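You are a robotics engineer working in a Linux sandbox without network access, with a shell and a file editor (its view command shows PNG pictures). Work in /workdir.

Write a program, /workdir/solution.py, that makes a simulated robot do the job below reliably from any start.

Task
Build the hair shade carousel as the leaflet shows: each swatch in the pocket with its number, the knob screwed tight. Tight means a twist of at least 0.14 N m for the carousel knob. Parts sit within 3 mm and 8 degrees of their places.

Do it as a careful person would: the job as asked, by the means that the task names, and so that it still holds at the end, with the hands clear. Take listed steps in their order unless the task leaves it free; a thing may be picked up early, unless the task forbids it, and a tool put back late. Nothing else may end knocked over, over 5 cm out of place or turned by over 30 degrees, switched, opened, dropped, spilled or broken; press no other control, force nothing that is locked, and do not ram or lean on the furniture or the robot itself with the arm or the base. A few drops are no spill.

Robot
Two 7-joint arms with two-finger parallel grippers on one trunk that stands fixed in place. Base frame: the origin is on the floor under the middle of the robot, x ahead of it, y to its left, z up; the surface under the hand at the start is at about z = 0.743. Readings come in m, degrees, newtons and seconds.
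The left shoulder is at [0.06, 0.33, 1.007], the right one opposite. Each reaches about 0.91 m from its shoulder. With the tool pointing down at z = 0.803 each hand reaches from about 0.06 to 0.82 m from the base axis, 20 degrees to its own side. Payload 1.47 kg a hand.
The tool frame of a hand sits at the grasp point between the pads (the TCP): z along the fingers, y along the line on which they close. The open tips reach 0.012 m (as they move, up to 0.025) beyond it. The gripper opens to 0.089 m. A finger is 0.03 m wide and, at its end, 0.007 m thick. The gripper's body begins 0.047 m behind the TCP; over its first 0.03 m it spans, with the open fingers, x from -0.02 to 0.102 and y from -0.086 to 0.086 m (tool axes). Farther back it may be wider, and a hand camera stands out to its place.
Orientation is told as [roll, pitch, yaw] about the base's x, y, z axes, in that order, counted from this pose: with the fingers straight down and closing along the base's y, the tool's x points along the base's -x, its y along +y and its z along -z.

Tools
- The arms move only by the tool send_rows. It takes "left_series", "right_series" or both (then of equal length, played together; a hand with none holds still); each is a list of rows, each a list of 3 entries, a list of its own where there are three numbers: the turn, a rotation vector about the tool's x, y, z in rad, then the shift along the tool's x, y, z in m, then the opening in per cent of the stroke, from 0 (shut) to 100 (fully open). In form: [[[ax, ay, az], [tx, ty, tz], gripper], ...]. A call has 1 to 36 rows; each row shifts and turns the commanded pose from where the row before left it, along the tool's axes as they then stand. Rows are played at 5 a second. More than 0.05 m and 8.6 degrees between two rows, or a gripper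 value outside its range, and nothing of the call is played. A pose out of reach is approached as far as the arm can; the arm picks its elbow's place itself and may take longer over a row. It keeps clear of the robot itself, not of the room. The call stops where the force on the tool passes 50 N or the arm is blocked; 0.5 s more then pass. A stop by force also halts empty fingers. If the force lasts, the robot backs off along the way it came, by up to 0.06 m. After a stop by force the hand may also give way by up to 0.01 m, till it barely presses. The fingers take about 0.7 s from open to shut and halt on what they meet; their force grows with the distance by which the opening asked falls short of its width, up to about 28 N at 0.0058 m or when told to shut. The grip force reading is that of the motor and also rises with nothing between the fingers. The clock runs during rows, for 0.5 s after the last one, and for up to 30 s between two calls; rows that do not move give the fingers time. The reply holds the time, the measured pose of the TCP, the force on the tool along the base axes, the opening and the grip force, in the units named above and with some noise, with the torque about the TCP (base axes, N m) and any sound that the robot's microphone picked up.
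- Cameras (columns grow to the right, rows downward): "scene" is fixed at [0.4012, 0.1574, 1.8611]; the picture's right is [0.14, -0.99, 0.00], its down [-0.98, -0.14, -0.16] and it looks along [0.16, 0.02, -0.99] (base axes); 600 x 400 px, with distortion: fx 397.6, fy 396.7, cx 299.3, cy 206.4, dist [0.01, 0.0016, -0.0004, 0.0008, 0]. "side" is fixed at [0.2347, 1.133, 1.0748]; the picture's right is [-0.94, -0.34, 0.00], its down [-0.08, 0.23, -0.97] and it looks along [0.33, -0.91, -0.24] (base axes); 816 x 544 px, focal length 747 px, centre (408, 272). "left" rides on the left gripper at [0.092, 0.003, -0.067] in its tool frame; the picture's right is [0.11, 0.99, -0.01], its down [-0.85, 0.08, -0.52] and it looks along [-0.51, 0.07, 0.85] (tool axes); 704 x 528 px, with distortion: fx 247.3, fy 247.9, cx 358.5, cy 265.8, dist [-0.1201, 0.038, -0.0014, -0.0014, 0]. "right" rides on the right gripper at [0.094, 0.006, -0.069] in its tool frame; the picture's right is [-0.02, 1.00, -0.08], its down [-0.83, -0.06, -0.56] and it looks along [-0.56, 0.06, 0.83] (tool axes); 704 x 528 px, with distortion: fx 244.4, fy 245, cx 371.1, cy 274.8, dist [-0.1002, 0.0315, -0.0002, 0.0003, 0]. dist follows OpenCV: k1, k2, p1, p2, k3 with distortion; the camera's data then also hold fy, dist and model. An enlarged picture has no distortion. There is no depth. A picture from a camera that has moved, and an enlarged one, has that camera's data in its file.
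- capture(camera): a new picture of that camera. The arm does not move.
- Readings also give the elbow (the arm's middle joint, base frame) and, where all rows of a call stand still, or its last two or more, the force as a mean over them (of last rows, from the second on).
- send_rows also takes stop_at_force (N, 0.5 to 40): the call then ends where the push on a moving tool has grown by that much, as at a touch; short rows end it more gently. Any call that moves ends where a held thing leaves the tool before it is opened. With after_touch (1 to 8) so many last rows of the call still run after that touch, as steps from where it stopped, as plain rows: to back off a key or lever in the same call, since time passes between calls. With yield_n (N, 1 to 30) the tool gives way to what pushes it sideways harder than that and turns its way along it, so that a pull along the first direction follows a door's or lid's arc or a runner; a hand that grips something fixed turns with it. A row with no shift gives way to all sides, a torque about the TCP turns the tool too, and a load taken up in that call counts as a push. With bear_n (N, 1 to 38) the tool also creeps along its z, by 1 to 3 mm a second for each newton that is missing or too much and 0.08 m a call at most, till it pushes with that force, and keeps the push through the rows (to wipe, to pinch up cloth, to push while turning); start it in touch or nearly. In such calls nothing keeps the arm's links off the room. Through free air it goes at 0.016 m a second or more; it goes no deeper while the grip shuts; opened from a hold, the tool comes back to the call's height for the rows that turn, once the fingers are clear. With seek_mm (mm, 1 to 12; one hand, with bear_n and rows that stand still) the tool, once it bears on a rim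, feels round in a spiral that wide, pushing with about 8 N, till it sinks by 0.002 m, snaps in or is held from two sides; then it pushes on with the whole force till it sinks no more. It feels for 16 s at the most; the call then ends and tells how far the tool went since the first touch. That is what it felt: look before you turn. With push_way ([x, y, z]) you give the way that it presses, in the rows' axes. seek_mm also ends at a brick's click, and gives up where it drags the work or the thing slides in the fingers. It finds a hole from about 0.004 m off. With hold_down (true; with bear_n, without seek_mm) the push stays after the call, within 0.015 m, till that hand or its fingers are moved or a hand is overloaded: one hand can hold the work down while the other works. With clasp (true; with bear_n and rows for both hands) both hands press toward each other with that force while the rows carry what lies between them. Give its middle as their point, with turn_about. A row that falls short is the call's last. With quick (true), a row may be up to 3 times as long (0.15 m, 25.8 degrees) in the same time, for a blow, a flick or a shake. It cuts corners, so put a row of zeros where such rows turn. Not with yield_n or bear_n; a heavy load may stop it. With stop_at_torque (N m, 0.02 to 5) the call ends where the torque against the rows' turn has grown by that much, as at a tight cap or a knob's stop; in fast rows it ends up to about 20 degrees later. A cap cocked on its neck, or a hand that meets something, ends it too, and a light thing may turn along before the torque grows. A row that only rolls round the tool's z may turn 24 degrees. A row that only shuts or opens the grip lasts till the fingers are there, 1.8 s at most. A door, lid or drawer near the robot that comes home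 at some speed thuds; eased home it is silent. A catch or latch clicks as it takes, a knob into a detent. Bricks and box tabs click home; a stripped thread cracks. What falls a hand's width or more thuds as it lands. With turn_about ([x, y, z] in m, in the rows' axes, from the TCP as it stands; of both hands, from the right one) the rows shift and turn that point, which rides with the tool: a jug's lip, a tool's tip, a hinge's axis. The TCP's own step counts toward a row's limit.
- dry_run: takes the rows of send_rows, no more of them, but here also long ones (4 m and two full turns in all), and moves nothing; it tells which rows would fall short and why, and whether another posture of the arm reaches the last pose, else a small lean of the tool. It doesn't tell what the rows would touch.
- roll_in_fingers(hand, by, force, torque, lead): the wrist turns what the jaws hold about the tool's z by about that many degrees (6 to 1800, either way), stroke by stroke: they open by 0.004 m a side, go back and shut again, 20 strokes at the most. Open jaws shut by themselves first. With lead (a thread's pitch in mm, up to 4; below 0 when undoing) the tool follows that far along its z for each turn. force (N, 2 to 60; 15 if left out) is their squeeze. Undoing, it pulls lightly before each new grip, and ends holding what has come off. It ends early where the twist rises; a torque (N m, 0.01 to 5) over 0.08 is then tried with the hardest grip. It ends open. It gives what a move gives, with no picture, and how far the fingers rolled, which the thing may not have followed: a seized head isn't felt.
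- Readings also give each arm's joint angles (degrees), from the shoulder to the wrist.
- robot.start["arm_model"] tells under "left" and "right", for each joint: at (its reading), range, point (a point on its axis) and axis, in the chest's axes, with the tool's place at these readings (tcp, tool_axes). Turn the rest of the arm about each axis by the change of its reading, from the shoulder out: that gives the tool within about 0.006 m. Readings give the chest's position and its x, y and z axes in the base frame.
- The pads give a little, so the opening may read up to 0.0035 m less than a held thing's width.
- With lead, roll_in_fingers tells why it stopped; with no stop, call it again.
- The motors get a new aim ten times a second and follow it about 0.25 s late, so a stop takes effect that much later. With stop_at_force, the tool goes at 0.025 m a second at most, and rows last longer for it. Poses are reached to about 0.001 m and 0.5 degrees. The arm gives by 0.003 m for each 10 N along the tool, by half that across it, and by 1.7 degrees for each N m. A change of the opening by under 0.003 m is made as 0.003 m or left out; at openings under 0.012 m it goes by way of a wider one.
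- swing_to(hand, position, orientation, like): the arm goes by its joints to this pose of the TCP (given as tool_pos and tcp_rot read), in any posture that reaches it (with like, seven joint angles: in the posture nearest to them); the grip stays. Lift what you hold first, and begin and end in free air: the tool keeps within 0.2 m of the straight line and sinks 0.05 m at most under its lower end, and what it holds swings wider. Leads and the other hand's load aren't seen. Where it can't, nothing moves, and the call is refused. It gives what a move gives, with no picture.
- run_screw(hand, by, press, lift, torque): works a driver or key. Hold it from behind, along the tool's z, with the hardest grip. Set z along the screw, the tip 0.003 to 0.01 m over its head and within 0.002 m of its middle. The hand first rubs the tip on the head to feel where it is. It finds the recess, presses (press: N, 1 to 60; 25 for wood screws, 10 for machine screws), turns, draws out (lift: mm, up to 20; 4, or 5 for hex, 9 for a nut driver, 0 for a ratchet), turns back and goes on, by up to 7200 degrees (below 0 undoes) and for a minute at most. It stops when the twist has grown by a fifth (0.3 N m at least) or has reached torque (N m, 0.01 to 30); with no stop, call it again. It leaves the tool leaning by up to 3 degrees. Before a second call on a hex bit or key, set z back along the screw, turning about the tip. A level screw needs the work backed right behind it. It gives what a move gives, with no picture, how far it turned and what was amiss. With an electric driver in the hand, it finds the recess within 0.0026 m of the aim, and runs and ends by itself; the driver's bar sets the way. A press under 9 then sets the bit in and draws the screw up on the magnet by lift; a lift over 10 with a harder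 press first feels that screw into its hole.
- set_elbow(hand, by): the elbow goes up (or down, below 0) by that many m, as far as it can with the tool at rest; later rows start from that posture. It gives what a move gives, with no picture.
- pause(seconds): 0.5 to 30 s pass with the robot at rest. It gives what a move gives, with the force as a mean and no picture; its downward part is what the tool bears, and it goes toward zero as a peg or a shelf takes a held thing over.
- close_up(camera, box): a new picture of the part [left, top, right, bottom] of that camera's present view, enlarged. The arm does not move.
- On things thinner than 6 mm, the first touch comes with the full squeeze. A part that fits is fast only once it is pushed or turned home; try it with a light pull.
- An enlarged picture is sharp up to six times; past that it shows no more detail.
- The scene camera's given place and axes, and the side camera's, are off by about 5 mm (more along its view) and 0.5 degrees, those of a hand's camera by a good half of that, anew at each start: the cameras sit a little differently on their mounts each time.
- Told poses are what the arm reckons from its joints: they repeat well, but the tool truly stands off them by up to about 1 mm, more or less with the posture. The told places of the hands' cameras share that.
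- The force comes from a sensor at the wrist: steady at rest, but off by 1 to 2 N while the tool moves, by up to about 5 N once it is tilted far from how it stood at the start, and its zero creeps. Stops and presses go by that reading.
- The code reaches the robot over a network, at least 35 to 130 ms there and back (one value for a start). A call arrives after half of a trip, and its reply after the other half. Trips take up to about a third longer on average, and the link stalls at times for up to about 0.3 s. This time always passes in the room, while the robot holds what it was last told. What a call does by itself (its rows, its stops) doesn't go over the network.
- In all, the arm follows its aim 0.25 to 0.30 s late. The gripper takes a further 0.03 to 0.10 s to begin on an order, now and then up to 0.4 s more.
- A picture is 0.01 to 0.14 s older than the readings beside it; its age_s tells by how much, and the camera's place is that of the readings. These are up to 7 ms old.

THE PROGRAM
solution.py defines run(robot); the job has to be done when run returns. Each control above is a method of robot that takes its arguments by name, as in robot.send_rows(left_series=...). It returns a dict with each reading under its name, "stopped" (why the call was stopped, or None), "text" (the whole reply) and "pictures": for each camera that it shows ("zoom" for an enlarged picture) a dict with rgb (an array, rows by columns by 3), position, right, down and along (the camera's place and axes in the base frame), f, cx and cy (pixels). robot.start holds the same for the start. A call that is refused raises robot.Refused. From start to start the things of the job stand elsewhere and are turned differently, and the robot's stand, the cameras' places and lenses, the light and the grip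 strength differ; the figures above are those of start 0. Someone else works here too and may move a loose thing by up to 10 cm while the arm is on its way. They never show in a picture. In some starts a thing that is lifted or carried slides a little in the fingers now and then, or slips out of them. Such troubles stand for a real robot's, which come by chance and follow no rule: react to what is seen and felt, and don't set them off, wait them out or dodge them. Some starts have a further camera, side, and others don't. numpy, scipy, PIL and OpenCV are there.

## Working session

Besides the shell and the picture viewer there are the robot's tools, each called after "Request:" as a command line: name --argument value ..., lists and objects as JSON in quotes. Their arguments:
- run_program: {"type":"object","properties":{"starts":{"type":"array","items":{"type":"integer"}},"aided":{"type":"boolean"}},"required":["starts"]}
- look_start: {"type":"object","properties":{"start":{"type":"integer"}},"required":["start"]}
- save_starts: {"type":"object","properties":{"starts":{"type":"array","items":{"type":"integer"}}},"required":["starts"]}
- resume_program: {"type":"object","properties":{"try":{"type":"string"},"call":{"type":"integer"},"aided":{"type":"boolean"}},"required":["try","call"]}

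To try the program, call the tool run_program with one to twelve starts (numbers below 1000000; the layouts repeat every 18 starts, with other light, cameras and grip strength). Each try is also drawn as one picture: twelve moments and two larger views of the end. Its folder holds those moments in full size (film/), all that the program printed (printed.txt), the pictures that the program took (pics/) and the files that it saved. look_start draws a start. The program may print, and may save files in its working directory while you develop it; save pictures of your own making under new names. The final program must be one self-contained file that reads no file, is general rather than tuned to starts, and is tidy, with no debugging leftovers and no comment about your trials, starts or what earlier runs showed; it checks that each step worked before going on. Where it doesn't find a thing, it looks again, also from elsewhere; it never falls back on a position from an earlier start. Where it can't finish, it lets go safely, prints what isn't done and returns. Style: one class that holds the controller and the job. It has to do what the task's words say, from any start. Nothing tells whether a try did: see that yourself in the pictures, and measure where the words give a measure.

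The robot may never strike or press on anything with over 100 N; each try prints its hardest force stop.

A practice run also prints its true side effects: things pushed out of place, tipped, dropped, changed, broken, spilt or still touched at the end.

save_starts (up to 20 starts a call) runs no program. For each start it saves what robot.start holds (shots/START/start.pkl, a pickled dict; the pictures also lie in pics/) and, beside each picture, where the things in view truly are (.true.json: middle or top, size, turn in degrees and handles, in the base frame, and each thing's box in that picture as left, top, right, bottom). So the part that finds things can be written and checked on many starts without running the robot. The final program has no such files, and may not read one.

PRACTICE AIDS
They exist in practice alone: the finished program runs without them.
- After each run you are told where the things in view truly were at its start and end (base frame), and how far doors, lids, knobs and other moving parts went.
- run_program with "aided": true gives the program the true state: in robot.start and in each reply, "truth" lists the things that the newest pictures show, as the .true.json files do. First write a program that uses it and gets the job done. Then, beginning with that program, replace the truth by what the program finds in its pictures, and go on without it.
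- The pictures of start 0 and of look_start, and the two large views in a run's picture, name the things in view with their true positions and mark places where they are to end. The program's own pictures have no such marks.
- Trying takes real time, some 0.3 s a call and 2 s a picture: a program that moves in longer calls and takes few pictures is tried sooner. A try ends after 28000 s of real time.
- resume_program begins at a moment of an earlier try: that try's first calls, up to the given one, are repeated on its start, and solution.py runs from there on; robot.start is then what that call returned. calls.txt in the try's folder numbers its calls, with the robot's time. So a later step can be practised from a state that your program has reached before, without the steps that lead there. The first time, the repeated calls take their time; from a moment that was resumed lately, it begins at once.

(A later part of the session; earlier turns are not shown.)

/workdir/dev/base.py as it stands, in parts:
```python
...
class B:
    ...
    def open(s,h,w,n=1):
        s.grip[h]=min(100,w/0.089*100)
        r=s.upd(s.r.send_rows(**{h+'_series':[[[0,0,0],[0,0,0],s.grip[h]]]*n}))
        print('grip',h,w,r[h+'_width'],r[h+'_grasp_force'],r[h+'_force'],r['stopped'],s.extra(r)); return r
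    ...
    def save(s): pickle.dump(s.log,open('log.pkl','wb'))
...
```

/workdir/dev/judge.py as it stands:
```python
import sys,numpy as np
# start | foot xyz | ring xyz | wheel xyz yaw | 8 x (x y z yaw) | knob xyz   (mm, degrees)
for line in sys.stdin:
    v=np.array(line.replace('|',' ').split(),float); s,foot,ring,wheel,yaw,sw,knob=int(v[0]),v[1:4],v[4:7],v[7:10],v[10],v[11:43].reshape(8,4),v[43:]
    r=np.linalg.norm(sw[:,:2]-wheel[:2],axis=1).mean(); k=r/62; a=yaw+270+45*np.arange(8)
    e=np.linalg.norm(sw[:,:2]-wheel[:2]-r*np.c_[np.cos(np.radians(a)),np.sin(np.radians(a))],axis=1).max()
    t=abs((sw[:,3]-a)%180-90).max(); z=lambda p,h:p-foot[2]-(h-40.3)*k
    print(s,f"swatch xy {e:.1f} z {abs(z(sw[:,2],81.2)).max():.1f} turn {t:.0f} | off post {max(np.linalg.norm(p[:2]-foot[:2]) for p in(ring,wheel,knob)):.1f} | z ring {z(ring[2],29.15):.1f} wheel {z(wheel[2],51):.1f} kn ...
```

Request:
run_program --starts '[144,145,146,147,148,149,150,151,152]'

```text
start 144: the program ran to its end; ended at 1231 s after 466 calls; force stops 0; side effects: none; picture: runs/047_start144/film.png
truly, at the start (base frame, m): carousel foot middle [0.56, 0.232, 0.781], turned 13.0 degrees; bearing ring middle [0.532, 0.614, 0.753], turned -144.0 degrees; shade wheel middle [0.672, 0.587, 0.764], turned -171.0 degrees; black hair swatch middle [0.599, -0.182, 0.786], turned 102.0 degrees; brown hair swatch middle [0.523, -0.051, 0.786], turned -75.0 degrees; purple hair swatch middle [0.61, -0.017, 0.786], turned 84.0 degrees; red hair swatch middle [0.564, -0.092, 0.786], turned 99.0 degrees; orange hair swatch middle [0.62, -0.114, 0.786], turned 122.0 degrees; gold hair swatch middle [0.681, -0.048, 0.786], turned 99.0 degrees; beige hair swatch middle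 [0.52, -0.144, 0.786], turned 95.0 degrees; cream hair swatch middle [0.727, -0.128, 0.786], turned 104.0 degrees; carousel knob middle [0.595, 0.495, 0.758], turned 15.0 degrees; swatch tray middle [0.615, -0.087, 0.752], turned -78.0 degrees
truly, at the end (base frame, m): carousel foot middle [0.445, 0.141, 0.781], turned -17.0 degrees; bearing ring middle [0.445, 0.141, 0.77], turned 152.0 degrees; shade wheel middle [0.445, 0.141, 0.791], turned 148.0 degrees; black hair swatch middle [0.475, 0.19, 0.819], turned 148.0 degrees; brown hair swatch middle [0.431, 0.197, 0.819], turned 14.0 degrees; purple hair swatch middle [0.395, 0.171, 0.819], turned 58.0 degrees; red hair swatch middle [0.389, 0.128, 0.819], turned 103.0 degrees; orange hair swatch middle [0.414, 0.092, 0.819], turned 148.0 degrees; gold hair swatch middle [0.458, 0.085, 0.819], turned -167.0 degrees; beige hair swatch middle [0.494, 0.111, 0.819], turned 58.0 degrees; cream hair swatch middle [0.501, 0.154, 0.819], turned 104.0 degrees; carousel knob middle [0.445, 0.141, 0.818], turned -92.0 degrees
The carousel is built; the knob bore a twist of 0.24 N m.

start 145: the program ran to its end; ended at 1052 s after 433 calls; force stops 0; side effects: none; picture: runs/047_start145/film.png
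truly, at the start (base frame, m): carousel foot middle [0.552, 0.086, 0.783], turned 8.0 degrees; bearing ring middle [0.502, 0.517, 0.755], turned 147.0 degrees; shade wheel middle [0.656, 0.484, 0.766], turned -8.0 degrees; black hair swatch middle [0.595, -0.143, 0.788], turned -72.0 degrees; brown hair swatch middle [0.749, -0.202, 0.788], turned -65.0 degrees; purple hair swatch middle [0.515, -0.142, 0.788], turned -88.0 degrees; red hair swatch middle [0.665, -0.205, 0.788], turned -89.0 degrees; orange hair swatch middle [0.615, -0.27, 0.788], turned 105.0 degrees; gold hair swatch middle [0.543, -0.226, 0.788], turned -78.0 degrees; beige hair swatch middle [0.717, -0.112, 0.788], turned -81.0 degrees; cream hair swatch middle [0.667, -0.116, 0.788], turned 91.0 degrees; carousel knob middle [0.559, 0.407, 0.761], turned -166.0 degrees; swatch tray middle [0.644, -0.182, 0.754], turned -76.0 degrees
truly, at the end (base frame, m): carousel foot middle [0.449, 0.12, 0.783], turned 7.0 degrees; bearing ring middle [0.449, 0.12, 0.773], turned 77.0 degrees; shade wheel middle [0.449, 0.12, 0.793], turned -47.0 degrees; black hair swatch middle [0.407, 0.08, 0.821], turned -47.0 degrees; brown hair swatch middle [0.448, 0.062, 0.821], turned -2.0 degrees; purple hair swatch middle [0.489, 0.078, 0.821], turned -137.0 degrees; red hair swatch middle [0.507, 0.119, 0.821], turned -92.0 degrees; orange hair swatch middle [0.491, 0.16, 0.821], turned 133.0 degrees; gold hair swatch middle [0.451, 0.178, 0.821], turned -2.0 degrees; beige hair swatch middle [0.41, 0.162, 0.821], turned -136.0 degrees; cream hair swatch middle [0.392, 0.122, 0.821], turned 88.0 degrees; carousel knob middle [0.449, 0.12, 0.82], turned 13.0 degrees
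The carousel is built; the knob bore a twist of 0.32 N m.

start 146: the program ran to its end; ended at 1068 s after 425 calls; force stops 0; side effects: none; picture: runs/047_start146/film.png
truly, at the start (base frame, m): carousel foot middle [0.682, 0.179, 0.774], turned 61.0 degrees; bearing ring middle [0.664, 0.617, 0.744], turned -106.0 degrees; shade wheel middle [0.74, 0.508, 0.756], turned 29.0 degrees; black hair swatch middle [0.752, -0.141, 0.779], turned 100.0 degrees; brown hair swatch middle [0.824, -0.196, 0.779], turned -75.0 degrees; purple hair swatch middle [0.595, -0.164, 0.779], turned 104.0 degrees; red hair swatch middle [0.66, -0.113, 0.779], turned -74.0 degrees; orange hair swatch middle [0.69, -0.194, 0.779], turned 100.0 degrees; gold hair swatch middle [0.584, -0.076, 0.779], turned -70.0 degrees; beige hair swatch middle [0.72, -0.068, 0.779], turned 98.0 degrees; cream hair swatch middle [0.787, -0.103, 0.779], turned -71.0 degrees; carousel knob middle [0.605, 0.544, 0.75], turned 75.0 degrees
truly, at the end (base frame, m): carousel foot middle [0.449, 0.12, 0.774], turned 59.0 degrees; bearing ring middle [0.45, 0.12, 0.763], turned -105.0 degrees; shade wheel middle [0.449, 0.12, 0.785], turned -1.0 degrees; black hair swatch middle [0.449, 0.059, 0.814], turned 179.0 degrees; brown hair swatch middle [0.492, 0.076, 0.814], turned 44.0 degrees; purple hair swatch middle [0.511, 0.119, 0.814], turned 89.0 degrees; red hair swatch middle [0.493, 0.162, 0.814], turned -46.0 degrees; orange hair swatch middle [0.45, 0.181, 0.814], turned 179.0 degrees; gold hair swatch middle [0.407, 0.163, 0.814], turned 44.0 degrees; beige hair swatch middle [0.388, 0.121, 0.814], turned 89.0 degrees; cream hair swatch middle [0.407, 0.078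, 0.814], turned -46.0 degrees; carousel knob middle [0.449, 0.12, 0.813], turned 133.0 degrees
The carousel is built; the knob bore a twist of 0.23 N m.

start 147: the program ran to its end; ended at 1163 s after 474 calls; force stops 0; side effects: none; picture: runs/047_start147/film.png
truly, at the start (base frame, m): carousel foot middle [0.628, 0.09, 0.775], turned 27.0 degrees; bearing ring middle [0.551, 0.506, 0.743], turned -124.0 degrees; shade wheel middle [0.645, 0.406, 0.756], turned -53.0 degrees; black hair swatch middle [0.663, -0.185, 0.781], turned 91.0 degrees; brown hair swatch middle [0.655, -0.1, 0.781], turned -84.0 degrees; purple hair swatch middle [0.606, -0.255, 0.781], turned 90.0 degrees; red hair swatch middle [0.591, -0.165, 0.781], turned -76.0 degrees; orange hair swatch middle [0.524, -0.219, 0.781], turned -102.0 degrees; gold hair swatch middle [0.727, -0.16, 0.781], turned 98.0 degrees; beige hair swatch middle [0.529, -0.079, 0.781], turned 82.0 degrees; cream hair swatch middle [0.741, -0.256, 0.781], turned -90.0 degrees; carousel knob middle [0.515, 0.396, 0.75], turned -172.0 degrees; swatch tray middle [0.643, -0.178, 0.743], turned -90.0 degrees; carousel tray middle [0.626, 0.422, 0.74], turned -112.0 degrees
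truly, at the end (base frame, m): carousel foot middle [0.45, 0.121, 0.775], turned 27.0 degrees; bearing ring middle [0.45, 0.121, 0.763], turned -134.0 degrees; shade wheel middle [0.45, 0.12, 0.786], turned -90.0 degrees; black hair swatch middle [0.386, 0.121, 0.817], turned 90.0 degrees; brown hair swatch middle [0.404, 0.075, 0.817], turned -45.0 degrees; purple hair swatch middle [0.45, 0.056, 0.817], turned 180.0 degrees; red hair swatch middle [0.495, 0.075, 0.817], turned -135.0 degrees; orange hair swatch middle [0.514, 0.12, 0.817], turned -91.0 degrees; gold hair swatch middle [0.496, 0.165, 0.817], turned 135.0 degrees; beige hair swatch middle [0.451, 0.185, 0.817], turned 180.0 degrees; cream hair swatch middle [0.405, 0.166, 0.817], turned 45.0 degrees; carousel knob middle [0.45, 0.121, 0.816], turned 125.0 degrees
The carousel is built; the knob bore a twist of 0.24 N m.

start 148: the program ran to its end; ended at 1057 s after 421 calls; force stops 0; side effects: none; picture: runs/047_start148/film.png
truly, at the start (base frame, m): carousel foot middle [0.645, 0.071, 0.785], turned 107.0 degrees; bearing ring middle [0.55, 0.389, 0.753], turned -87.0 degrees; shade wheel middle [0.683, 0.427, 0.765], turned 163.0 degrees; black hair swatch middle [0.591, -0.242, 0.79], turned 82.0 degrees; brown hair swatch middle [0.643, -0.177, 0.79], turned 48.0 degrees; purple hair swatch middle [0.592, -0.169, 0.79], turned 52.0 degrees; red hair swatch middle [0.627, -0.101, 0.79], turned 48.0 degrees; orange hair swatch middle [0.787, -0.21, 0.79], turned -114.0 degrees; gold hair swatch middle [0.673, -0.217, 0.79], turned -118.0 degrees; beige hair swatch middle [0.736, -0.301, 0.79], turned 67.0 degrees; cream hair swatch middle [0.715, -0.123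, 0.79], turned 80.0 degrees; carousel knob middle [0.603, 0.3, 0.759], turned 92.0 degrees; swatch tray middle [0.678, -0.193, 0.753], turned -113.0 degrees
truly, at the end (base frame, m): carousel foot middle [0.449, 0.12, 0.785], turned 108.0 degrees; bearing ring middle [0.449, 0.12, 0.773], turned -119.0 degrees; shade wheel middle [0.449, 0.12, 0.796], turned 134.0 degrees; black hair swatch middle [0.495, 0.163, 0.826], turned 133.0 degrees; brown hair swatch middle [0.451, 0.183, 0.826], turned 179.0 degrees; purple hair swatch middle [0.406, 0.166, 0.826], turned -136.0 degrees; red hair swatch middle [0.386, 0.122, 0.826], turned 89.0 degrees; orange hair swatch middle [0.403, 0.077, 0.826], turned -46.0 degrees; gold hair swatch middle [0.447, 0.058, 0.826], turned -1.0 degrees; beige hair swatch middle [0.492, 0.075, 0.826], turned 44.0 degrees; cream hair swatch middle [0.512, 0.118, 0.826], turned 89.0 degrees; carousel knob middle [0.449, 0.12, 0.825], turned 81.0 degrees
The carousel is built; the knob bore a twist of 0.25 N m.

start 149: the program ran to its end; ended at 1158 s after 463 calls; force stops 0; side effects: none; picture: runs/047_start149/film.png
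truly, at the start (base frame, m): carousel foot middle [0.667, 0.086, 0.784], turned 55.0 degrees; bearing ring middle [0.641, 0.41, 0.752], turned 17.0 degrees; shade wheel middle [0.792, 0.418, 0.764], turned -147.0 degrees; black hair swatch middle [0.603, -0.248, 0.789], turned -97.0 degrees; brown hair swatch middle [0.577, -0.156, 0.789], turned 107.0 degrees; purple hair swatch middle [0.722, -0.243, 0.789], turned 88.0 degrees; red hair swatch middle [0.776, -0.317, 0.789], turned -87.0 degrees; orange hair swatch middle [0.773, -0.204, 0.789], turned -97.0 degrees; gold hair swatch middle [0.655, -0.29, 0.789], turned -93.0 degrees; beige hair swatch middle [0.706, -0.159, 0.789], turned -82.0 degrees; cream hair swatch middle [0.674, -0.18, 0.789], turned -81.0 degrees; carousel knob middle [0.677, 0.329, 0.758], turned -43.0 degrees; swatch tray middle [0.693, -0.216, 0.752], turned -92.0 degrees
truly, at the end (base frame, m): carousel foot middle [0.464, 0.119, 0.784], turned 55.0 degrees; bearing ring middle [0.464, 0.119, 0.772], turned -20.0 degrees; shade wheel middle [0.464, 0.12, 0.794], turned 180.0 degrees; black hair swatch middle [0.464, 0.182, 0.824], turned 0.0 degrees; brown hair swatch middle [0.42, 0.164, 0.824], turned -135.0 degrees; purple hair swatch middle [0.402, 0.12, 0.824], turned 90.0 degrees; red hair swatch middle [0.42, 0.076, 0.824], turned -45.0 degrees; orange hair swatch middle [0.464, 0.057, 0.824], turned 0.0 degrees; gold hair swatch middle [0.508, 0.076, 0.824], turned -135.0 degrees; beige hair swatch middle [0.526, 0.119, 0.824], turned -90.0 degrees; cream hair swatch middle [0.508, 0.163, 0.824], turned -45.0 degrees; carousel knob middle [0.464, 0.119, 0.823], turned -91.0 degrees
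Setback: the wheel slipped out of the fingers
The carousel is built; the knob bore a twist of 0.25 N m.

start 150: the program ran to its end; ended at 1225 s after 508 calls; force stops 0; side effects: none; picture: runs/047_start150/film.png
truly, at the start (base frame, m): carousel foot middle [0.604, 0.125, 0.776], turned -123.0 degrees; bearing ring middle [0.462, 0.505, 0.745], turned -3.0 degrees; shade wheel middle [0.611, 0.445, 0.757], turned 110.0 degrees; black hair swatch middle [0.514, -0.164, 0.782], turned 98.0 degrees; brown hair swatch middle [0.712, -0.07, 0.782], turned -100.0 degrees; purple hair swatch middle [0.579, -0.106, 0.782], turned 104.0 degrees; red hair swatch middle [0.614, -0.186, 0.782], turned 83.0 degrees; orange hair swatch middle [0.663, -0.17, 0.782], turned 97.0 degrees; gold hair swatch middle [0.646, -0.071, 0.782], turned 107.0 degrees; beige hair swatch middle [0.734, -0.168, 0.782], turned -88.0 degrees; cream hair swatch middle [0.527, -0.049, 0.782], turned 91.0 degrees; carousel knob middle [0.472, 0.415, 0.751], turned 104.0 degrees; swatch tray middle [0.63, -0.123, 0.745], turned -89.0 degrees; carousel tray middle [0.576, 0.435, 0.741], turned -100.0 degrees
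truly, at the end (base frame, m): carousel foot middle [0.399, 0.12, 0.776], turned -126.0 degrees; bearing ring middle [0.398, 0.12, 0.765], turned -62.0 degrees; shade wheel middle [0.399, 0.12, 0.787], turned 61.0 degrees; black hair swatch middle [0.453, 0.089, 0.818], turned 61.0 degrees; brown hair swatch middle [0.459, 0.137, 0.818], turned -74.0 degrees; purple hair swatch middle [0.429, 0.175, 0.818], turned 151.0 degrees; red hair swatch middle [0.381, 0.18, 0.818], turned -164.0 degrees; orange hair swatch middle [0.343, 0.151, 0.818], turned -119.0 degrees; gold hair swatch middle [0.338, 0.103, 0.818], turned 106.0 degrees; beige hair swatch middle [0.368, 0.065, 0.818], turned -30.0 degrees; cream hair swatch middle [0.415, 0.059, 0.818], turned -164.0 degrees; carousel knob middle [0.399, 0.12, 0.817], turned -4.0 degrees
Setback: the foot has shifted in the fingers
Setback: the ring slipped out of the fingers
Setback: the fingers met something on the way to the ring
Setback: the wheel slipped out of the fingers
The carousel is built; the knob bore a twist of 0.30 N m.

start 151: the program ran to its end; ended at 1367 s after 501 calls; force stops 0; side effects: none; picture: runs/047_start151/film.png
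truly, at the start (base frame, m): carousel foot middle [0.667, 0.147, 0.782], turned -52.0 degrees; bearing ring middle [0.52, 0.503, 0.749], turned -152.0 degrees; shade wheel middle [0.672, 0.48, 0.761], turned 142.0 degrees; black hair swatch middle [0.658, -0.061, 0.787], turned -99.0 degrees; brown hair swatch middle [0.574, -0.166, 0.787], turned -77.0 degrees; purple hair swatch middle [0.78, -0.121, 0.787], turned 101.0 degrees; red hair swatch middle [0.567, -0.023, 0.787], turned 100.0 degrees; orange hair swatch middle [0.793, -0.177, 0.787], turned 75.0 degrees; gold hair swatch middle [0.74, -0.053, 0.787], turned -86.0 degrees; beige hair swatch middle [0.662, -0.17, 0.787], turned -79.0 degrees; cream hair swatch middle [0.731, -0.168, 0.787], turned 98.0 degrees; carousel knob middle [0.569, 0.38, 0.755], turned 72.0 degrees
truly, at the end (base frame, m): carousel foot middle [0.447, 0.122, 0.782], turned -53.0 degrees; bearing ring middle [0.446, 0.122, 0.77], turned 139.0 degrees; shade wheel middle [0.446, 0.122, 0.793], turned 135.0 degrees; black hair swatch middle [0.492, 0.168, 0.825], turned -45.0 degrees; brown hair swatch middle [0.446, 0.187, 0.825], turned 0.0 degrees; purple hair swatch middle [0.4, 0.168, 0.825], turned 45.0 degrees; red hair swatch middle [0.38, 0.121, 0.825], turned 90.0 degrees; orange hair swatch middle [0.4, 0.075, 0.825], turned 135.0 degrees; gold hair swatch middle [0.447, 0.056, 0.825], turned 0.0 degrees; beige hair swatch middle [0.493, 0.076, 0.825], turned -135.0 degrees; cream hair swatch middle [0.511, 0.122, 0.825], turned 90.0 degrees; carousel knob middle [0.447, 0.122, 0.824], turned -60.0 degrees
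Setback: the wheel has shifted in the fingers
The carousel is built; the knob bore a twist of 0.23 N m.

start 152: the program ran to its end; ended at 1060 s after 415 calls; force stops 0; side effects: none; picture: runs/047_start152/film.png
truly, at the start (base frame, m): carousel foot middle [0.661, 0.29, 0.785], turned 96.0 degrees; bearing ring middle [0.533, 0.625, 0.755], turned 61.0 degrees; shade wheel middle [0.671, 0.689, 0.767], turned -119.0 degrees; black hair swatch middle [0.591, 0.029, 0.79], turned 55.0 degrees; brown hair swatch middle [0.556, 0.094, 0.79], turned 62.0 degrees; purple hair swatch middle [0.552, -0.046, 0.79], turned -115.0 degrees; red hair swatch middle [0.68, 0.019, 0.79], turned -105.0 degrees; orange hair swatch middle [0.71, -0.008, 0.79], turned -131.0 degrees; gold hair swatch middle [0.686, -0.136, 0.79], turned 75.0 degrees; beige hair swatch middle [0.501, 0.008, 0.79], turned 47.0 degrees; cream hair swatch middle [0.629, -0.037, 0.79], turned -109.0 degrees; carousel knob middle [0.585, 0.536, 0.761], turned -66.0 degrees; swatch tray middle [0.625, -0.01, 0.755], turned -116.0 degrees
truly, at the end (base frame, m): carousel foot middle [0.384, 0.167, 0.785], turned 66.0 degrees; bearing ring middle [0.384, 0.167, 0.774], turned 3.0 degrees; shade wheel middle [0.384, 0.167, 0.795], turned -164.0 degrees; black hair swatch middle [0.367, 0.225, 0.824], turned 16.0 degrees; brown hair swatch middle [0.332, 0.196, 0.824], turned 61.0 degrees; purple hair swatch middle [0.327, 0.151, 0.824], turned -74.0 degrees; red hair swatch middle [0.355, 0.115, 0.824], turned -30.0 degrees; orange hair swatch middle [0.401, 0.11, 0.824], turned -164.0 degrees; gold hair swatch middle [0.436, 0.138, 0.824], turned 62.0 degrees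; beige hair swatch middle [0.441, 0.184, 0.824], turned 106.0 degrees; cream hair swatch middle [0.413, 0.219, 0.824], turned -29.0 degrees; carousel knob middle [0.384, 0.167, 0.823], turned -79.0 degrees
The carousel is built; the knob bore a twist of 0.24 N m.
```

```bash
cd /workdir; python3 dev/judge.py <<'E'
144|445 141 781|445 141 770|445 141 791 148|475 190 819 148 431 197 819 14 395 171 819 58 389 128 819 103 414 92 819 148 458 85 819 -167 494 111 819 58 501 154 819 104|445 141 818
145|449 120 783|449 120 773|449 120 793 -47|407 80 821 -47 448 62 821 -2 489 78 821 -137 507 119 821 -92 491 160 821 133 451 178 821 -2 410 162 821 -136 392 122 821 88|449 120 820
146|449 120 774|450 120 763|449 120 785 -1|449 59 814 179 492 76 814 44 511 119 814 89 493 162 814 -46 450 181 814 179 407 163 814 44 388 121 814 89 407 78 814 -46|449 120 813
147|450 121 775|450 121 763|450 120 786 -90|386 121 817 90 404 75 817 -45 450 56 817 180 495 75 817 -135 514 120 817 -91 496 165 817 135 451 185 817 180 405 166 817 45|450 121 816
148|449 120 785|449 120 773|449 120 796 134|495 163 826 133 451 183 826 179 406 166 826 -136 386 122 826 89 403 77 826 -46 447 58 826 -1 492 75 826 44 512 118 826 89|449 120 825
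149|464 119 784|464 119 772|464 120 794 180|464 182 824 0 420 164 824 -135 402 120 824 90 420 76 824 -45 464 57 824 0 508 76 824 -135 526 119 824 -90 508 163 824 -45|464 119 823
150|399 120 776|398 120 765|399 120 787 61|453 89 818 61 459 137 818 -74 429 175 818 151 381 180 818 -164 343 151 818 -119 338 103 818 106 368 65 818 -30 415 59 818 -164|399 120 817
151|447 122 782|446 122 770|446 122 793 135|492 168 825 -45 446 187 825 0 400 168 825 45 380 121 825 90 400 75 825 135 447 56 825 0 493 76 825 -135 511 122 825 90|447 122 824
152|384 167 785|384 167 774|384 167 795 -164|367 225 824 16 332 196 824 61 327 151 824 -74 355 115 824 -30 401 110 824 -164 436 138 824 62 441 184 824 106 413 219 824 -29|384 167 823
E
```

```text
144 swatch xy 1.2 z 0.0 turn 1 | off post 0.0 | z ring -0.6 wheel 0.0 knob -0.3
145 swatch xy 1.0 z 0.1 turn 1 | off post 0.0 | z ring 0.4 wheel 0.0 knob -0.4
146 swatch xy 1.8 z 0.1 turn 0 | off post 1.0 | z ring -0.1 wheel 0.5 knob -0.4
147 swatch xy 1.3 z 0.4 turn 1 | off post 1.0 | z ring -0.5 wheel -0.1 knob -0.5
148 swatch xy 1.2 z 0.4 turn 1 | off post 0.0 | z ring -0.7 wheel 0.2 knob -0.6
149 swatch xy 1.0 z 1.0 turn 0 | off post 1.0 | z ring -0.8 wheel -0.7 knob -1.2
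150 swatch xy 1.4 z 0.5 turn 1 | off post 1.0 | z ring 0.3 wheel 0.1 knob 0.3
151 swatch xy 1.1 z 0.2 turn 0 | off post 1.0 | z ring -0.2 wheel -0.3 knob -0.3
152 swatch xy 0.9 z 0.3 turn 1 | off post 0.0 | z ring -0.3 wheel -0.3 knob -0.5
```

Request:
run_program --starts '[153,154,155,156,157,158,159,160,161]'

```text
start 153: the program ran to its end; ended at 1614 s after 446 calls; force stops 0; side effects: none; picture: runs/048_start153/film.png
truly, at the start (base frame, m): carousel foot middle [0.7, 0.193, 0.778], turned -160.0 degrees; bearing ring middle [0.567, 0.515, 0.745], turned 125.0 degrees; shade wheel middle [0.717, 0.488, 0.758], turned 131.0 degrees; black hair swatch middle [0.688, -0.236, 0.783], turned 82.0 degrees; brown hair swatch middle [0.627, -0.173, 0.783], turned 82.0 degrees; purple hair swatch middle [0.749, -0.18, 0.783], turned -99.0 degrees; red hair swatch middle [0.749, -0.298, 0.783], turned 82.0 degrees; orange hair swatch middle [0.527, -0.211, 0.783], turned 76.0 degrees; gold hair swatch middle [0.571, -0.085, 0.783], turned -100.0 degrees; beige hair swatch middle [0.676, -0.134, 0.783], turned 68.0 degrees; cream hair swatch middle [0.605, -0.303, 0.783], turned 68.0 degrees; carousel knob middle [0.611, 0.405, 0.751], turned -68.0 degrees; swatch tray middle [0.66, -0.205, 0.744], turned -98.0 degrees
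truly, at the end (base frame, m): carousel foot middle [0.45, 0.12, 0.778], turned 170.0 degrees; bearing ring middle [0.449, 0.12, 0.766], turned 67.0 degrees; shade wheel middle [0.449, 0.12, 0.789], turned 90.0 degrees; black hair swatch middle [0.515, 0.12, 0.821], turned 90.0 degrees; brown hair swatch middle [0.496, 0.166, 0.821], turned 135.0 degrees; purple hair swatch middle [0.449, 0.186, 0.821], turned 0.0 degrees; red hair swatch middle [0.402, 0.168, 0.821], turned -135.0 degrees; orange hair swatch middle [0.383, 0.12, 0.821], turned 90.0 degrees; gold hair swatch middle [0.402, 0.073, 0.821], turned -45.0 degrees; beige hair swatch middle [0.448, 0.054, 0.821], turned 180.0 degrees; cream hair swatch middle [0.496, 0.073, 0.821], turned 45.0 degrees; carousel knob middle [0.45, 0.12, 0.82], turned 103.0 degrees
The carousel is built; the knob bore a twist of 0.37 N m.

start 154: the program ran to its end; ended at 1118 s after 459 calls; force stops 0; side effects: none; picture: runs/048_start154/film.png
truly, at the start (base frame, m): carousel foot middle [0.61, 0.131, 0.782], turned 33.0 degrees; bearing ring middle [0.626, 0.594, 0.754], turned 68.0 degrees; shade wheel middle [0.732, 0.532, 0.765], turned 39.0 degrees; black hair swatch middle [0.59, -0.076, 0.787], turned -113.0 degrees; brown hair swatch middle [0.693, -0.142, 0.787], turned -90.0 degrees; purple hair swatch middle [0.513, -0.052, 0.787], turned 90.0 degrees; red hair swatch middle [0.583, -0.173, 0.787], turned -110.0 degrees; orange hair swatch middle [0.539, -0.137, 0.787], turned 76.0 degrees; gold hair swatch middle [0.621, -0.169, 0.787], turned 86.0 degrees; beige hair swatch middle [0.666, -0.092, 0.787], turned 85.0 degrees; cream hair swatch middle [0.71, -0.219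, 0.787], turned -88.0 degrees; carousel knob middle [0.551, 0.496, 0.759], turned 29.0 degrees; swatch tray middle [0.621, -0.131, 0.753], turned -97.0 degrees
truly, at the end (base frame, m): carousel foot middle [0.45, 0.13, 0.782], turned 35.0 degrees; bearing ring middle [0.45, 0.13, 0.771], turned 38.0 degrees; shade wheel middle [0.45, 0.13, 0.792], turned 2.0 degrees; black hair swatch middle [0.452, 0.073, 0.819], turned 2.0 degrees; brown hair swatch middle [0.492, 0.091, 0.819], turned -133.0 degrees; purple hair swatch middle [0.507, 0.133, 0.819], turned 92.0 degrees; red hair swatch middle [0.489, 0.172, 0.819], turned -43.0 degrees; orange hair swatch middle [0.448, 0.187, 0.819], turned -178.0 degrees; gold hair swatch middle [0.408, 0.169, 0.819], turned -133.0 degrees; beige hair swatch middle [0.393, 0.128, 0.819], turned 92.0 degrees; cream hair swatch middle [0.412, 0.088, 0.819], turned -43.0 degrees; carousel knob middle [0.45, 0.13, 0.819], turned -25.0 degrees
The carousel is built; the knob bore a twist of 0.23 N m.

start 155: the program ran to its end; ended at 1317 s after 497 calls; force stops 0; side effects: none; picture: runs/048_start155/film.png
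truly, at the start (base frame, m): carousel foot middle [0.664, 0.099, 0.777], turned -38.0 degrees; bearing ring middle [0.594, 0.479, 0.747], turned 24.0 degrees; shade wheel middle [0.714, 0.415, 0.759], turned 137.0 degrees; black hair swatch middle [0.722, -0.159, 0.782], turned -91.0 degrees; brown hair swatch middle [0.678, -0.122, 0.782], turned 77.0 degrees; purple hair swatch middle [0.605, -0.164, 0.782], turned -89.0 degrees; red hair swatch middle [0.556, -0.189, 0.782], turned 88.0 degrees; orange hair swatch middle [0.727, -0.275, 0.782], turned -100.0 degrees; gold hair swatch middle [0.588, -0.217, 0.782], turned 68.0 degrees; beige hair swatch middle [0.668, -0.219, 0.782], turned 87.0 degrees; cream hair swatch middle [0.529, -0.091, 0.782], turned -106.0 degrees; carousel knob middle [0.542, 0.387, 0.753], turned -42.0 degrees; swatch tray middle [0.642, -0.17, 0.747], turned -93.0 degrees
truly, at the end (base frame, m): carousel foot middle [0.447, 0.123, 0.777], turned -36.0 degrees; bearing ring middle [0.447, 0.123, 0.766], turned -12.0 degrees; shade wheel middle [0.446, 0.123, 0.787], turned 105.0 degrees; black hair swatch middle [0.505, 0.139, 0.817], turned -75.0 degrees; brown hair swatch middle [0.477, 0.175, 0.817], turned 150.0 degrees; purple hair swatch middle [0.431, 0.181, 0.817], turned 15.0 degrees; red hair swatch middle [0.394, 0.153, 0.817], turned 60.0 degrees; orange hair swatch middle [0.388, 0.107, 0.817], turned -75.0 degrees; gold hair swatch middle [0.416, 0.071, 0.817], turned 150.0 degrees; beige hair swatch middle [0.462, 0.064, 0.817], turned -165.0 degrees; cream hair swatch middle [0.499, 0.093, 0.817], turned -120.0 degrees; carousel knob middle [0.447, 0.123, 0.816], turned 136.0 degrees
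Setback: the foot touched something on its way
The carousel is built; the knob bore a twist of 0.23 N m.

start 156: the program ran to its end; ended at 1076 s after 440 calls; force stops 0; side effects: none; picture: runs/048_start156/film.png
truly, at the start (base frame, m): carousel foot middle [0.661, 0.324, 0.788], turned 44.0 degrees; bearing ring middle [0.554, 0.683, 0.756], turned -3.0 degrees; shade wheel middle [0.69, 0.614, 0.768], turned -43.0 degrees; black hair swatch middle [0.653, -0.112, 0.794], turned 62.0 degrees; brown hair swatch middle [0.666, -0.021, 0.794], turned -115.0 degrees; purple hair swatch middle [0.618, -0.08, 0.794], turned 61.0 degrees; red hair swatch middle [0.542, -0.095, 0.794], turned 72.0 degrees; orange hair swatch middle [0.565, -0.171, 0.794], turned 63.0 degrees; gold hair swatch middle [0.7, -0.194, 0.794], turned -113.0 degrees; beige hair swatch middle [0.741, -0.094, 0.794], turned -105.0 degrees; cream hair swatch middle [0.548, 0.033, 0.794], turned -110.0 degrees; carousel knob middle [0.539, 0.618, 0.762], turned -82.0 degrees; swatch tray middle [0.638, -0.094, 0.755], turned -105.0 degrees
truly, at the end (base frame, m): carousel foot middle [0.408, 0.161, 0.788], turned 14.0 degrees; bearing ring middle [0.408, 0.161, 0.776], turned -62.0 degrees; shade wheel middle [0.408, 0.161, 0.8], turned -106.0 degrees; black hair swatch middle [0.345, 0.179, 0.831], turned 74.0 degrees; brown hair swatch middle [0.351, 0.129, 0.831], turned -61.0 degrees; purple hair swatch middle [0.39, 0.098, 0.831], turned 164.0 degrees; red hair swatch middle [0.44, 0.103, 0.831], turned 29.0 degrees; orange hair swatch middle [0.471, 0.143, 0.831], turned 74.0 degrees; gold hair swatch middle [0.465, 0.193, 0.831], turned -61.0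 degrees; beige hair swatch middle [0.426, 0.224, 0.831], turned -16.0 degrees; cream hair swatch middle [0.377, 0.218, 0.831], turned -151.0 degrees; carousel knob middle [0.408, 0.161, 0.83], turned -78.0 degrees
The carousel is built; the knob bore a twist of 0.55 N m.

start 157: the program ran to its end; ended at 1133 s after 448 calls; force stops 0; side effects: none; picture: runs/048_start157/film.png
truly, at the start (base frame, m): carousel foot middle [0.595, 0.255, 0.775], turned 130.0 degrees; bearing ring middle [0.451, 0.591, 0.742], turned 88.0 degrees; shade wheel middle [0.612, 0.555, 0.755], turned 156.0 degrees; black hair swatch middle [0.781, -0.1, 0.781], turned -95.0 degrees; brown hair swatch middle [0.684, 0.05, 0.781], turned -75.0 degrees; purple hair swatch middle [0.547, 0.014, 0.781], turned 92.0 degrees; red hair swatch middle [0.622, -0.018, 0.781], turned 97.0 degrees; orange hair swatch middle [0.721, -0.01, 0.781], turned -82.0 degrees; gold hair swatch middle [0.674, -0.049, 0.781], turned -90.0 degrees; beige hair swatch middle [0.552, -0.093, 0.781], turned 100.0 degrees; cream hair swatch middle [0.627, -0.159, 0.781], turned 90.0 degrees; carousel knob middle [0.483, 0.459, 0.748], turned 174.0 degrees; swatch tray middle [0.652, -0.049, 0.742], turned -80.0 degrees
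truly, at the end (base frame, m): carousel foot middle [0.425, 0.176, 0.775], turned 99.0 degrees; bearing ring middle [0.424, 0.176, 0.763], turned 29.0 degrees; shade wheel middle [0.425, 0.175, 0.787], turned 107.0 degrees; black hair swatch middle [0.488, 0.194, 0.818], turned -73.0 degrees; brown hair swatch middle [0.457, 0.233, 0.818], turned -28.0 degrees; purple hair swatch middle [0.406, 0.238, 0.818], turned -163.0 degrees; red hair swatch middle [0.367, 0.207, 0.818], turned 62.0 degrees; orange hair swatch middle [0.362, 0.156, 0.818], turned -74.0 degrees; gold hair swatch middle [0.394, 0.117, 0.818], turned -29.0 degrees; beige hair swatch middle [0.443, 0.112, 0.818], turned -164.0 degrees; cream hair swatch middle [0.483, 0.144, 0.818], turned 62.0 degrees; carousel knob middle [0.425, 0.176, 0.818], turned -165.0 degrees; carousel tray middle [0.575, 0.547, 0.738], turned -79.0 degrees
The carousel is built; the knob bore a twist of 0.23 N m.

start 158: the program ran to its end; ended at 1124 s after 458 calls; force stops 0; side effects: none; picture: runs/048_start158/film.png
truly, at the start (base frame, m): carousel foot middle [0.715, 0.116, 0.787], turned 93.0 degrees; bearing ring middle [0.564, 0.402, 0.755], turned 67.0 degrees; shade wheel middle [0.723, 0.375, 0.767], turned -20.0 degrees; black hair swatch middle [0.645, -0.163, 0.792], turned -94.0 degrees; brown hair swatch middle [0.832, -0.353, 0.792], turned -110.0 degrees; purple hair swatch middle [0.76, -0.175, 0.792], turned -105.0 degrees; red hair swatch middle [0.62, -0.252, 0.792], turned 84.0 degrees; orange hair swatch middle [0.687, -0.327, 0.792], turned 72.0 degrees; gold hair swatch middle [0.82, -0.216, 0.792], turned 74.0 degrees; beige hair swatch middle [0.706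, -0.244, 0.792], turned 68.0 degrees; cream hair swatch middle [0.752, -0.278, 0.792], turned -102.0 degrees; carousel knob middle [0.61, 0.29, 0.761], turned 172.0 degrees
truly, at the end (base frame, m): carousel foot middle [0.449, 0.119, 0.787], turned 93.0 degrees; bearing ring middle [0.449, 0.12, 0.775], turned 51.0 degrees; shade wheel middle [0.449, 0.119, 0.798], turned -45.0 degrees; black hair swatch middle [0.404, 0.074, 0.829], turned -45.0 degrees; brown hair swatch middle [0.449, 0.055, 0.829], turned 0.0 degrees; purple hair swatch middle [0.494, 0.074, 0.829], turned 45.0 degrees; red hair swatch middle [0.512, 0.118, 0.829], turned 90.0 degrees; orange hair swatch middle [0.494, 0.164, 0.829], turned 135.0 degrees; gold hair swatch middle [0.449, 0.182, 0.829], turned 180.0 degrees; beige hair swatch middle [0.404, 0.164, 0.829], turned -135.0 degrees; cream hair swatch middle [0.385, 0.119, 0.829], turned -90.0 degrees; carousel knob middle [0.449, 0.119, 0.828], turned -82.0 degrees
Setback: the ring slipped out of the fingers
The carousel is built; the knob bore a twist of 0.26 N m.

start 159: the program ran to its end; ended at 1062 s after 433 calls; force stops 0; side effects: none; picture: runs/048_start159/film.png
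truly, at the start (base frame, m): carousel foot middle [0.654, 0.055, 0.784], turned 1.0 degrees; bearing ring middle [0.582, 0.398, 0.754], turned -11.0 degrees; shade wheel middle [0.702, 0.318, 0.766], turned -18.0 degrees; black hair swatch middle [0.512, -0.296, 0.789], turned -104.0 degrees; brown hair swatch middle [0.543, -0.169, 0.789], turned 56.0 degrees; purple hair swatch middle [0.584, -0.246, 0.789], turned 59.0 degrees; red hair swatch middle [0.556, -0.336, 0.789], turned -125.0 degrees; orange hair swatch middle [0.691, -0.354, 0.789], turned -108.0 degrees; gold hair swatch middle [0.7, -0.295, 0.789], turned 63.0 degrees; beige hair swatch middle [0.628, -0.334, 0.789], turned -120.0 degrees; cream hair swatch middle [0.668, -0.19, 0.789], turned 67.0 degrees; carousel knob middle [0.535, 0.311, 0.76], turned -144.0 degrees; swatch tray middle [0.624, -0.28, 0.754], turned -107.0 degrees
truly, at the end (base frame, m): carousel foot middle [0.434, 0.09, 0.784], turned -1.0 degrees; bearing ring middle [0.434, 0.09, 0.773], turned -39.0 degrees; shade wheel middle [0.434, 0.089, 0.795], turned -45.0 degrees; black hair swatch middle [0.392, 0.046, 0.824], turned -45.0 degrees; brown hair swatch middle [0.435, 0.029, 0.824], turned -180.0 degrees; purple hair swatch middle [0.478, 0.047, 0.824], turned 46.0 degrees; red hair swatch middle [0.496, 0.09, 0.824], turned -90.0 degrees; orange hair swatch middle [0.477, 0.133, 0.824], turned -45.0 degrees; gold hair swatch middle [0.434, 0.15, 0.824], turned -179.0 degrees; beige hair swatch middle [0.392, 0.132, 0.824], turned 45.0 degrees; cream hair swatch middle [0.374, 0.089, 0.824], turned 90.0 degrees; carousel knob middle [0.434, 0.09, 0.823], turned 153.0 degrees
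The carousel is built; the knob bore a twist of 0.24 N m.

start 160: the program ran to its end; ended at 1095 s after 425 calls; force stops 0; side effects: none; picture: runs/048_start160/film.png
truly, at the start (base frame, m): carousel foot middle [0.726, 0.228, 0.788], turned -100.0 degrees; bearing ring middle [0.622, 0.656, 0.757], turned 65.0 degrees; shade wheel middle [0.764, 0.577, 0.769], turned -29.0 degrees; black hair swatch middle [0.75, -0.099, 0.793], turned -79.0 degrees; brown hair swatch middle [0.688, -0.036, 0.793], turned -91.0 degrees; purple hair swatch middle [0.634, -0.216, 0.793], turned -107.0 degrees; red hair swatch middle [0.64, -0.093, 0.793], turned -92.0 degrees; orange hair swatch middle [0.715, -0.122, 0.793], turned 77.0 degrees; gold hair swatch middle [0.556, -0.045, 0.793], turned 78.0 degrees; beige hair swatch middle [0.573, -0.14, 0.793], turned 88.0 degrees; cream hair swatch middle [0.753, -0.202, 0.793], turned 84.0 degrees; carousel knob middle [0.602, 0.553, 0.763], turned -67.0 degrees
truly, at the end (base frame, m): carousel foot middle [0.449, 0.121, 0.788], turned -129.0 degrees; bearing ring middle [0.448, 0.121, 0.776], turned 4.0 degrees; shade wheel middle [0.449, 0.121, 0.798], turned -72.0 degrees; black hair swatch middle [0.39, 0.102, 0.828], turned -72.0 degrees; brown hair swatch middle [0.421, 0.066, 0.828], turned -27.0 degrees; purple hair swatch middle [0.468, 0.062, 0.828], turned 18.0 degrees; red hair swatch middle [0.503, 0.093, 0.828], turned -117.0 degrees; orange hair swatch middle [0.507, 0.14, 0.828], turned 108.0 degrees; gold hair swatch middle [0.477, 0.176, 0.828], turned 153.0 degrees; beige hair swatch middle [0.429, 0.179, 0.828], turned -162.0 degrees; cream hair swatch middle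 [0.394, 0.149, 0.828], turned 63.0 degrees; carousel knob middle [0.449, 0.121, 0.827], turned -131.0 degrees
The carousel is built; the knob bore a twist of 0.25 N m.

start 161: the program ran to its end; ended at 1029 s after 425 calls; force stops 0; side effects: none; picture: runs/048_start161/film.png
truly, at the start (base frame, m): carousel foot middle [0.63, 0.191, 0.789], turned -138.0 degrees; bearing ring middle [0.48, 0.559, 0.756], turned 12.0 degrees; shade wheel middle [0.643, 0.561, 0.768], turned -48.0 degrees; black hair swatch middle [0.62, -0.234, 0.794], turned -87.0 degrees; brown hair swatch middle [0.563, -0.149, 0.794], turned 86.0 degrees; purple hair swatch middle [0.554, -0.035, 0.794], turned 77.0 degrees; red hair swatch middle [0.677, -0.08, 0.794], turned 99.0 degrees; orange hair swatch middle [0.684, -0.186, 0.794], turned -98.0 degrees; gold hair swatch middle [0.758, -0.252, 0.794], turned 90.0 degrees; beige hair swatch middle [0.759, -0.143, 0.794], turned 82.0 degrees; cream hair swatch middle [0.623, -0.123, 0.794], turned 82.0 degrees; carousel knob middle [0.507, 0.457, 0.762], turned 93.0 degrees; swatch tray middle [0.656, -0.155, 0.756], turned -98.0 degrees
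truly, at the end (base frame, m): carousel foot middle [0.45, 0.121, 0.789], turned -138.0 degrees; bearing ring middle [0.45, 0.121, 0.777], turned -48.0 degrees; shade wheel middle [0.449, 0.121, 0.8], turned -92.0 degrees; black hair swatch middle [0.383, 0.123, 0.832], turned -92.0 degrees; brown hair swatch middle [0.401, 0.076, 0.832], turned 133.0 degrees; purple hair swatch middle [0.447, 0.055, 0.832], turned 178.0 degrees; red hair swatch middle [0.494, 0.073, 0.832], turned 43.0 degrees; orange hair swatch middle [0.515, 0.119, 0.832], turned -92.0 degrees; gold hair swatch middle [0.497, 0.166, 0.832], turned 133.0 degrees; beige hair swatch middle [0.451, 0.187, 0.832], turned 178.0 degrees; cream hair swatch middle [0.404, 0.169, 0.832], turned -137.0 degrees; carousel knob middle [0.45, 0.121, 0.831], turned 55.0 degrees
The carousel is built; the knob bore a twist of 0.43 N m.
```

```bash
cd /workdir && md5sum solution.py && wc -l solution.py && ls -d runs/04[5-9]_* && sed -n 1,80p dev/judge.py
```

```text
8147b7e7b1aa5cc750aca565331f1439  solution.py
1791 solution.py
runs/045_start141
runs/045_start142
runs/046_start141
runs/046_start142
runs/047_start144
runs/047_start145
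runs/047_start146
runs/047_start147
runs/047_start148
runs/047_start149
runs/047_start150
runs/047_start151
runs/047_start152
runs/048_start153
runs/048_start154
runs/048_start155
runs/048_start156
runs/048_start157
runs/048_start158
runs/048_start159
runs/048_start160
runs/048_start161
import sys,numpy as np
# start | foot xyz | ring xyz | wheel xyz yaw | 8 x (x y z yaw) | knob xyz   (mm, degrees)
for line in sys.stdin:
    v=np.array(line.replace('|',' ').split(),float); s,foot,ring,wheel,yaw,sw,knob=int(v[0]),v[1:4],v[4:7],v[7:10],v[10],v[11:43].reshape(8,4),v[43:]
    r=np.linalg.norm(sw[:,:2]-wheel[:2],axis=1).mean(); k=r/62; a=yaw+270+45*np.arange(8)
    e=np.linalg.norm(sw[:,:2]-wheel[:2]-r*np.c_[np.cos(np.radians(a)),np.sin(np.radians(a))],axis=1).max()
    t=abs((sw[:,3]-a)%180-90).max(); z=lambda p,h:p-foot[2]-(h-40.3)*k
    print(s,f"swatch xy {e:.1f} z {abs(z(sw[:,2],81.2)).max():.1f} turn {t:.0f} | off post {max(np.linalg.norm(p[:2]-foot[:2]) for p in(ring,wheel,knob)):.1f} | z ring {z(ring[2],29.15):.1f} wheel {z(wheel[2],51):.1f} knob {z(knob[2],80.4):.1f}")
```

```bash
cd /workdir && ls runs/048_start155 && for s in 153 154 155 156 157 158 159 160 161; do echo "== $s"; cat runs/048_start$s/printed.txt | tail -25; done
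```

```text
calls.txt
film
film.png
pics
printed.txt
solution.py
== 153
The carousel is built; the knob bore a twist of 0.37 N m.
== 154
The carousel is built; the knob bore a twist of 0.23 N m.
== 155
Setback: the foot touched something on its way
The carousel is built; the knob bore a twist of 0.23 N m.
== 156
The carousel is built; the knob bore a twist of 0.55 N m.
== 157
The carousel is built; the knob bore a twist of 0.23 N m.
== 158
Setback: the ring slipped out of the fingers
The carousel is built; the knob bore a twist of 0.26 N m.
== 159
The carousel is built; the knob bore a twist of 0.24 N m.
== 160
The carousel is built; the knob bore a twist of 0.25 N m.
== 161
The carousel is built; the knob bore a twist of 0.43 N m.
```

View /workdir/runs/048_start155/film.png

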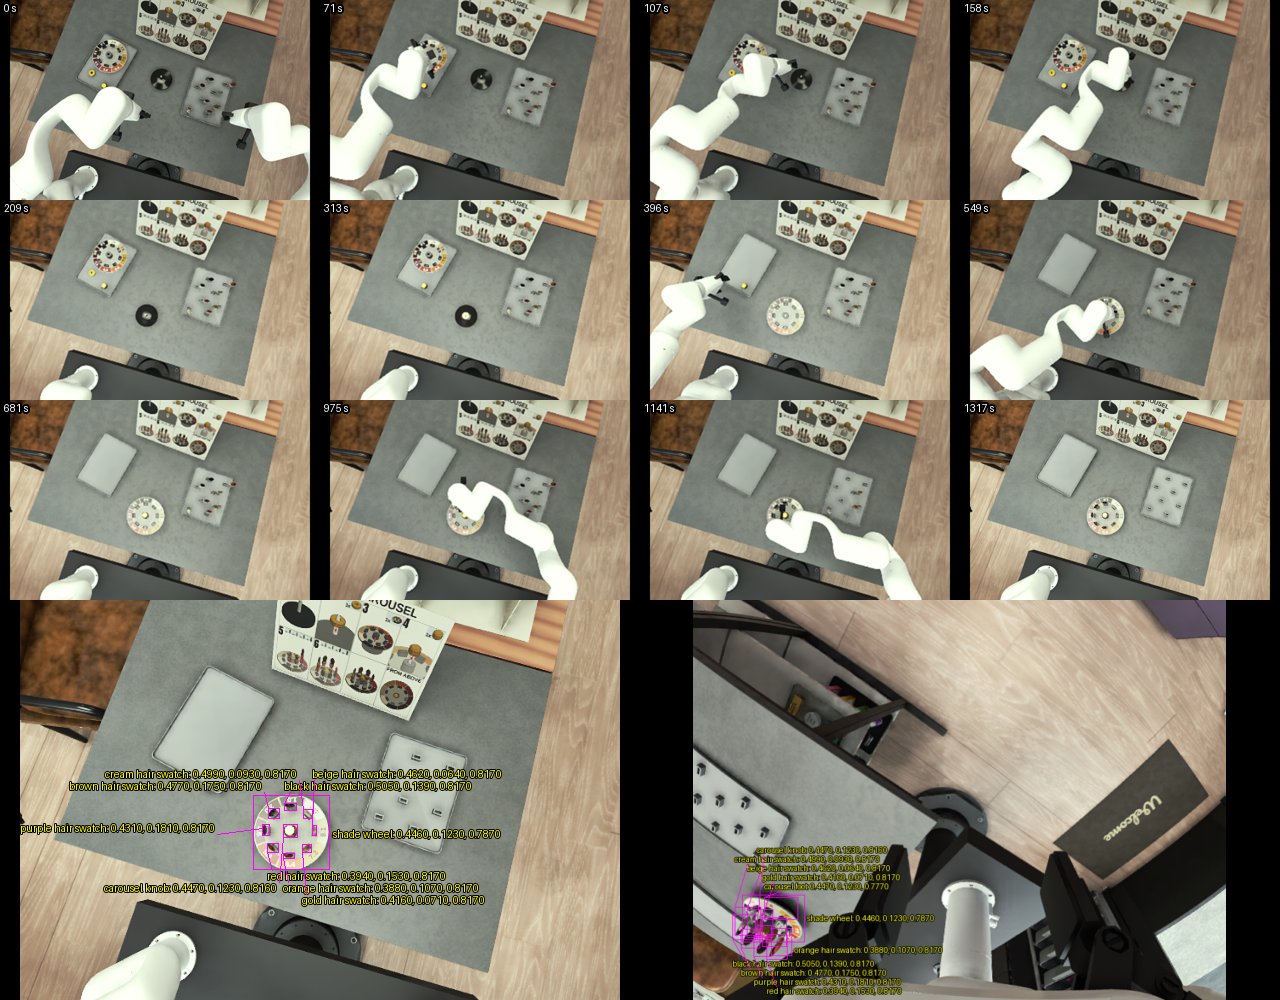

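```bash
cd /workdir && python3 -c "
from PIL import Image
for name,ss in (('a',[153,154,156,157]),('b',[158,159,160,161])):
    m=Image.new('RGB',(1920,1200))
    for i,s in enumerate(ss):
        im=Image.open(f'runs/048_start{s}/film.png').convert('RGB').crop((0,600,640,1000)).resize((960,600),Image.LANCZOS)
        m.paste(im,((i%2)*960,(i//2)*600))
    m.save(f'dev/ends_048_{name}.png')
"; md5sum runs/04[78]_*/solution.py | cut -c1-32 | sort | uniq -c
```

```text
     18 8147b7e7b1aa5cc750aca565331f1439
```

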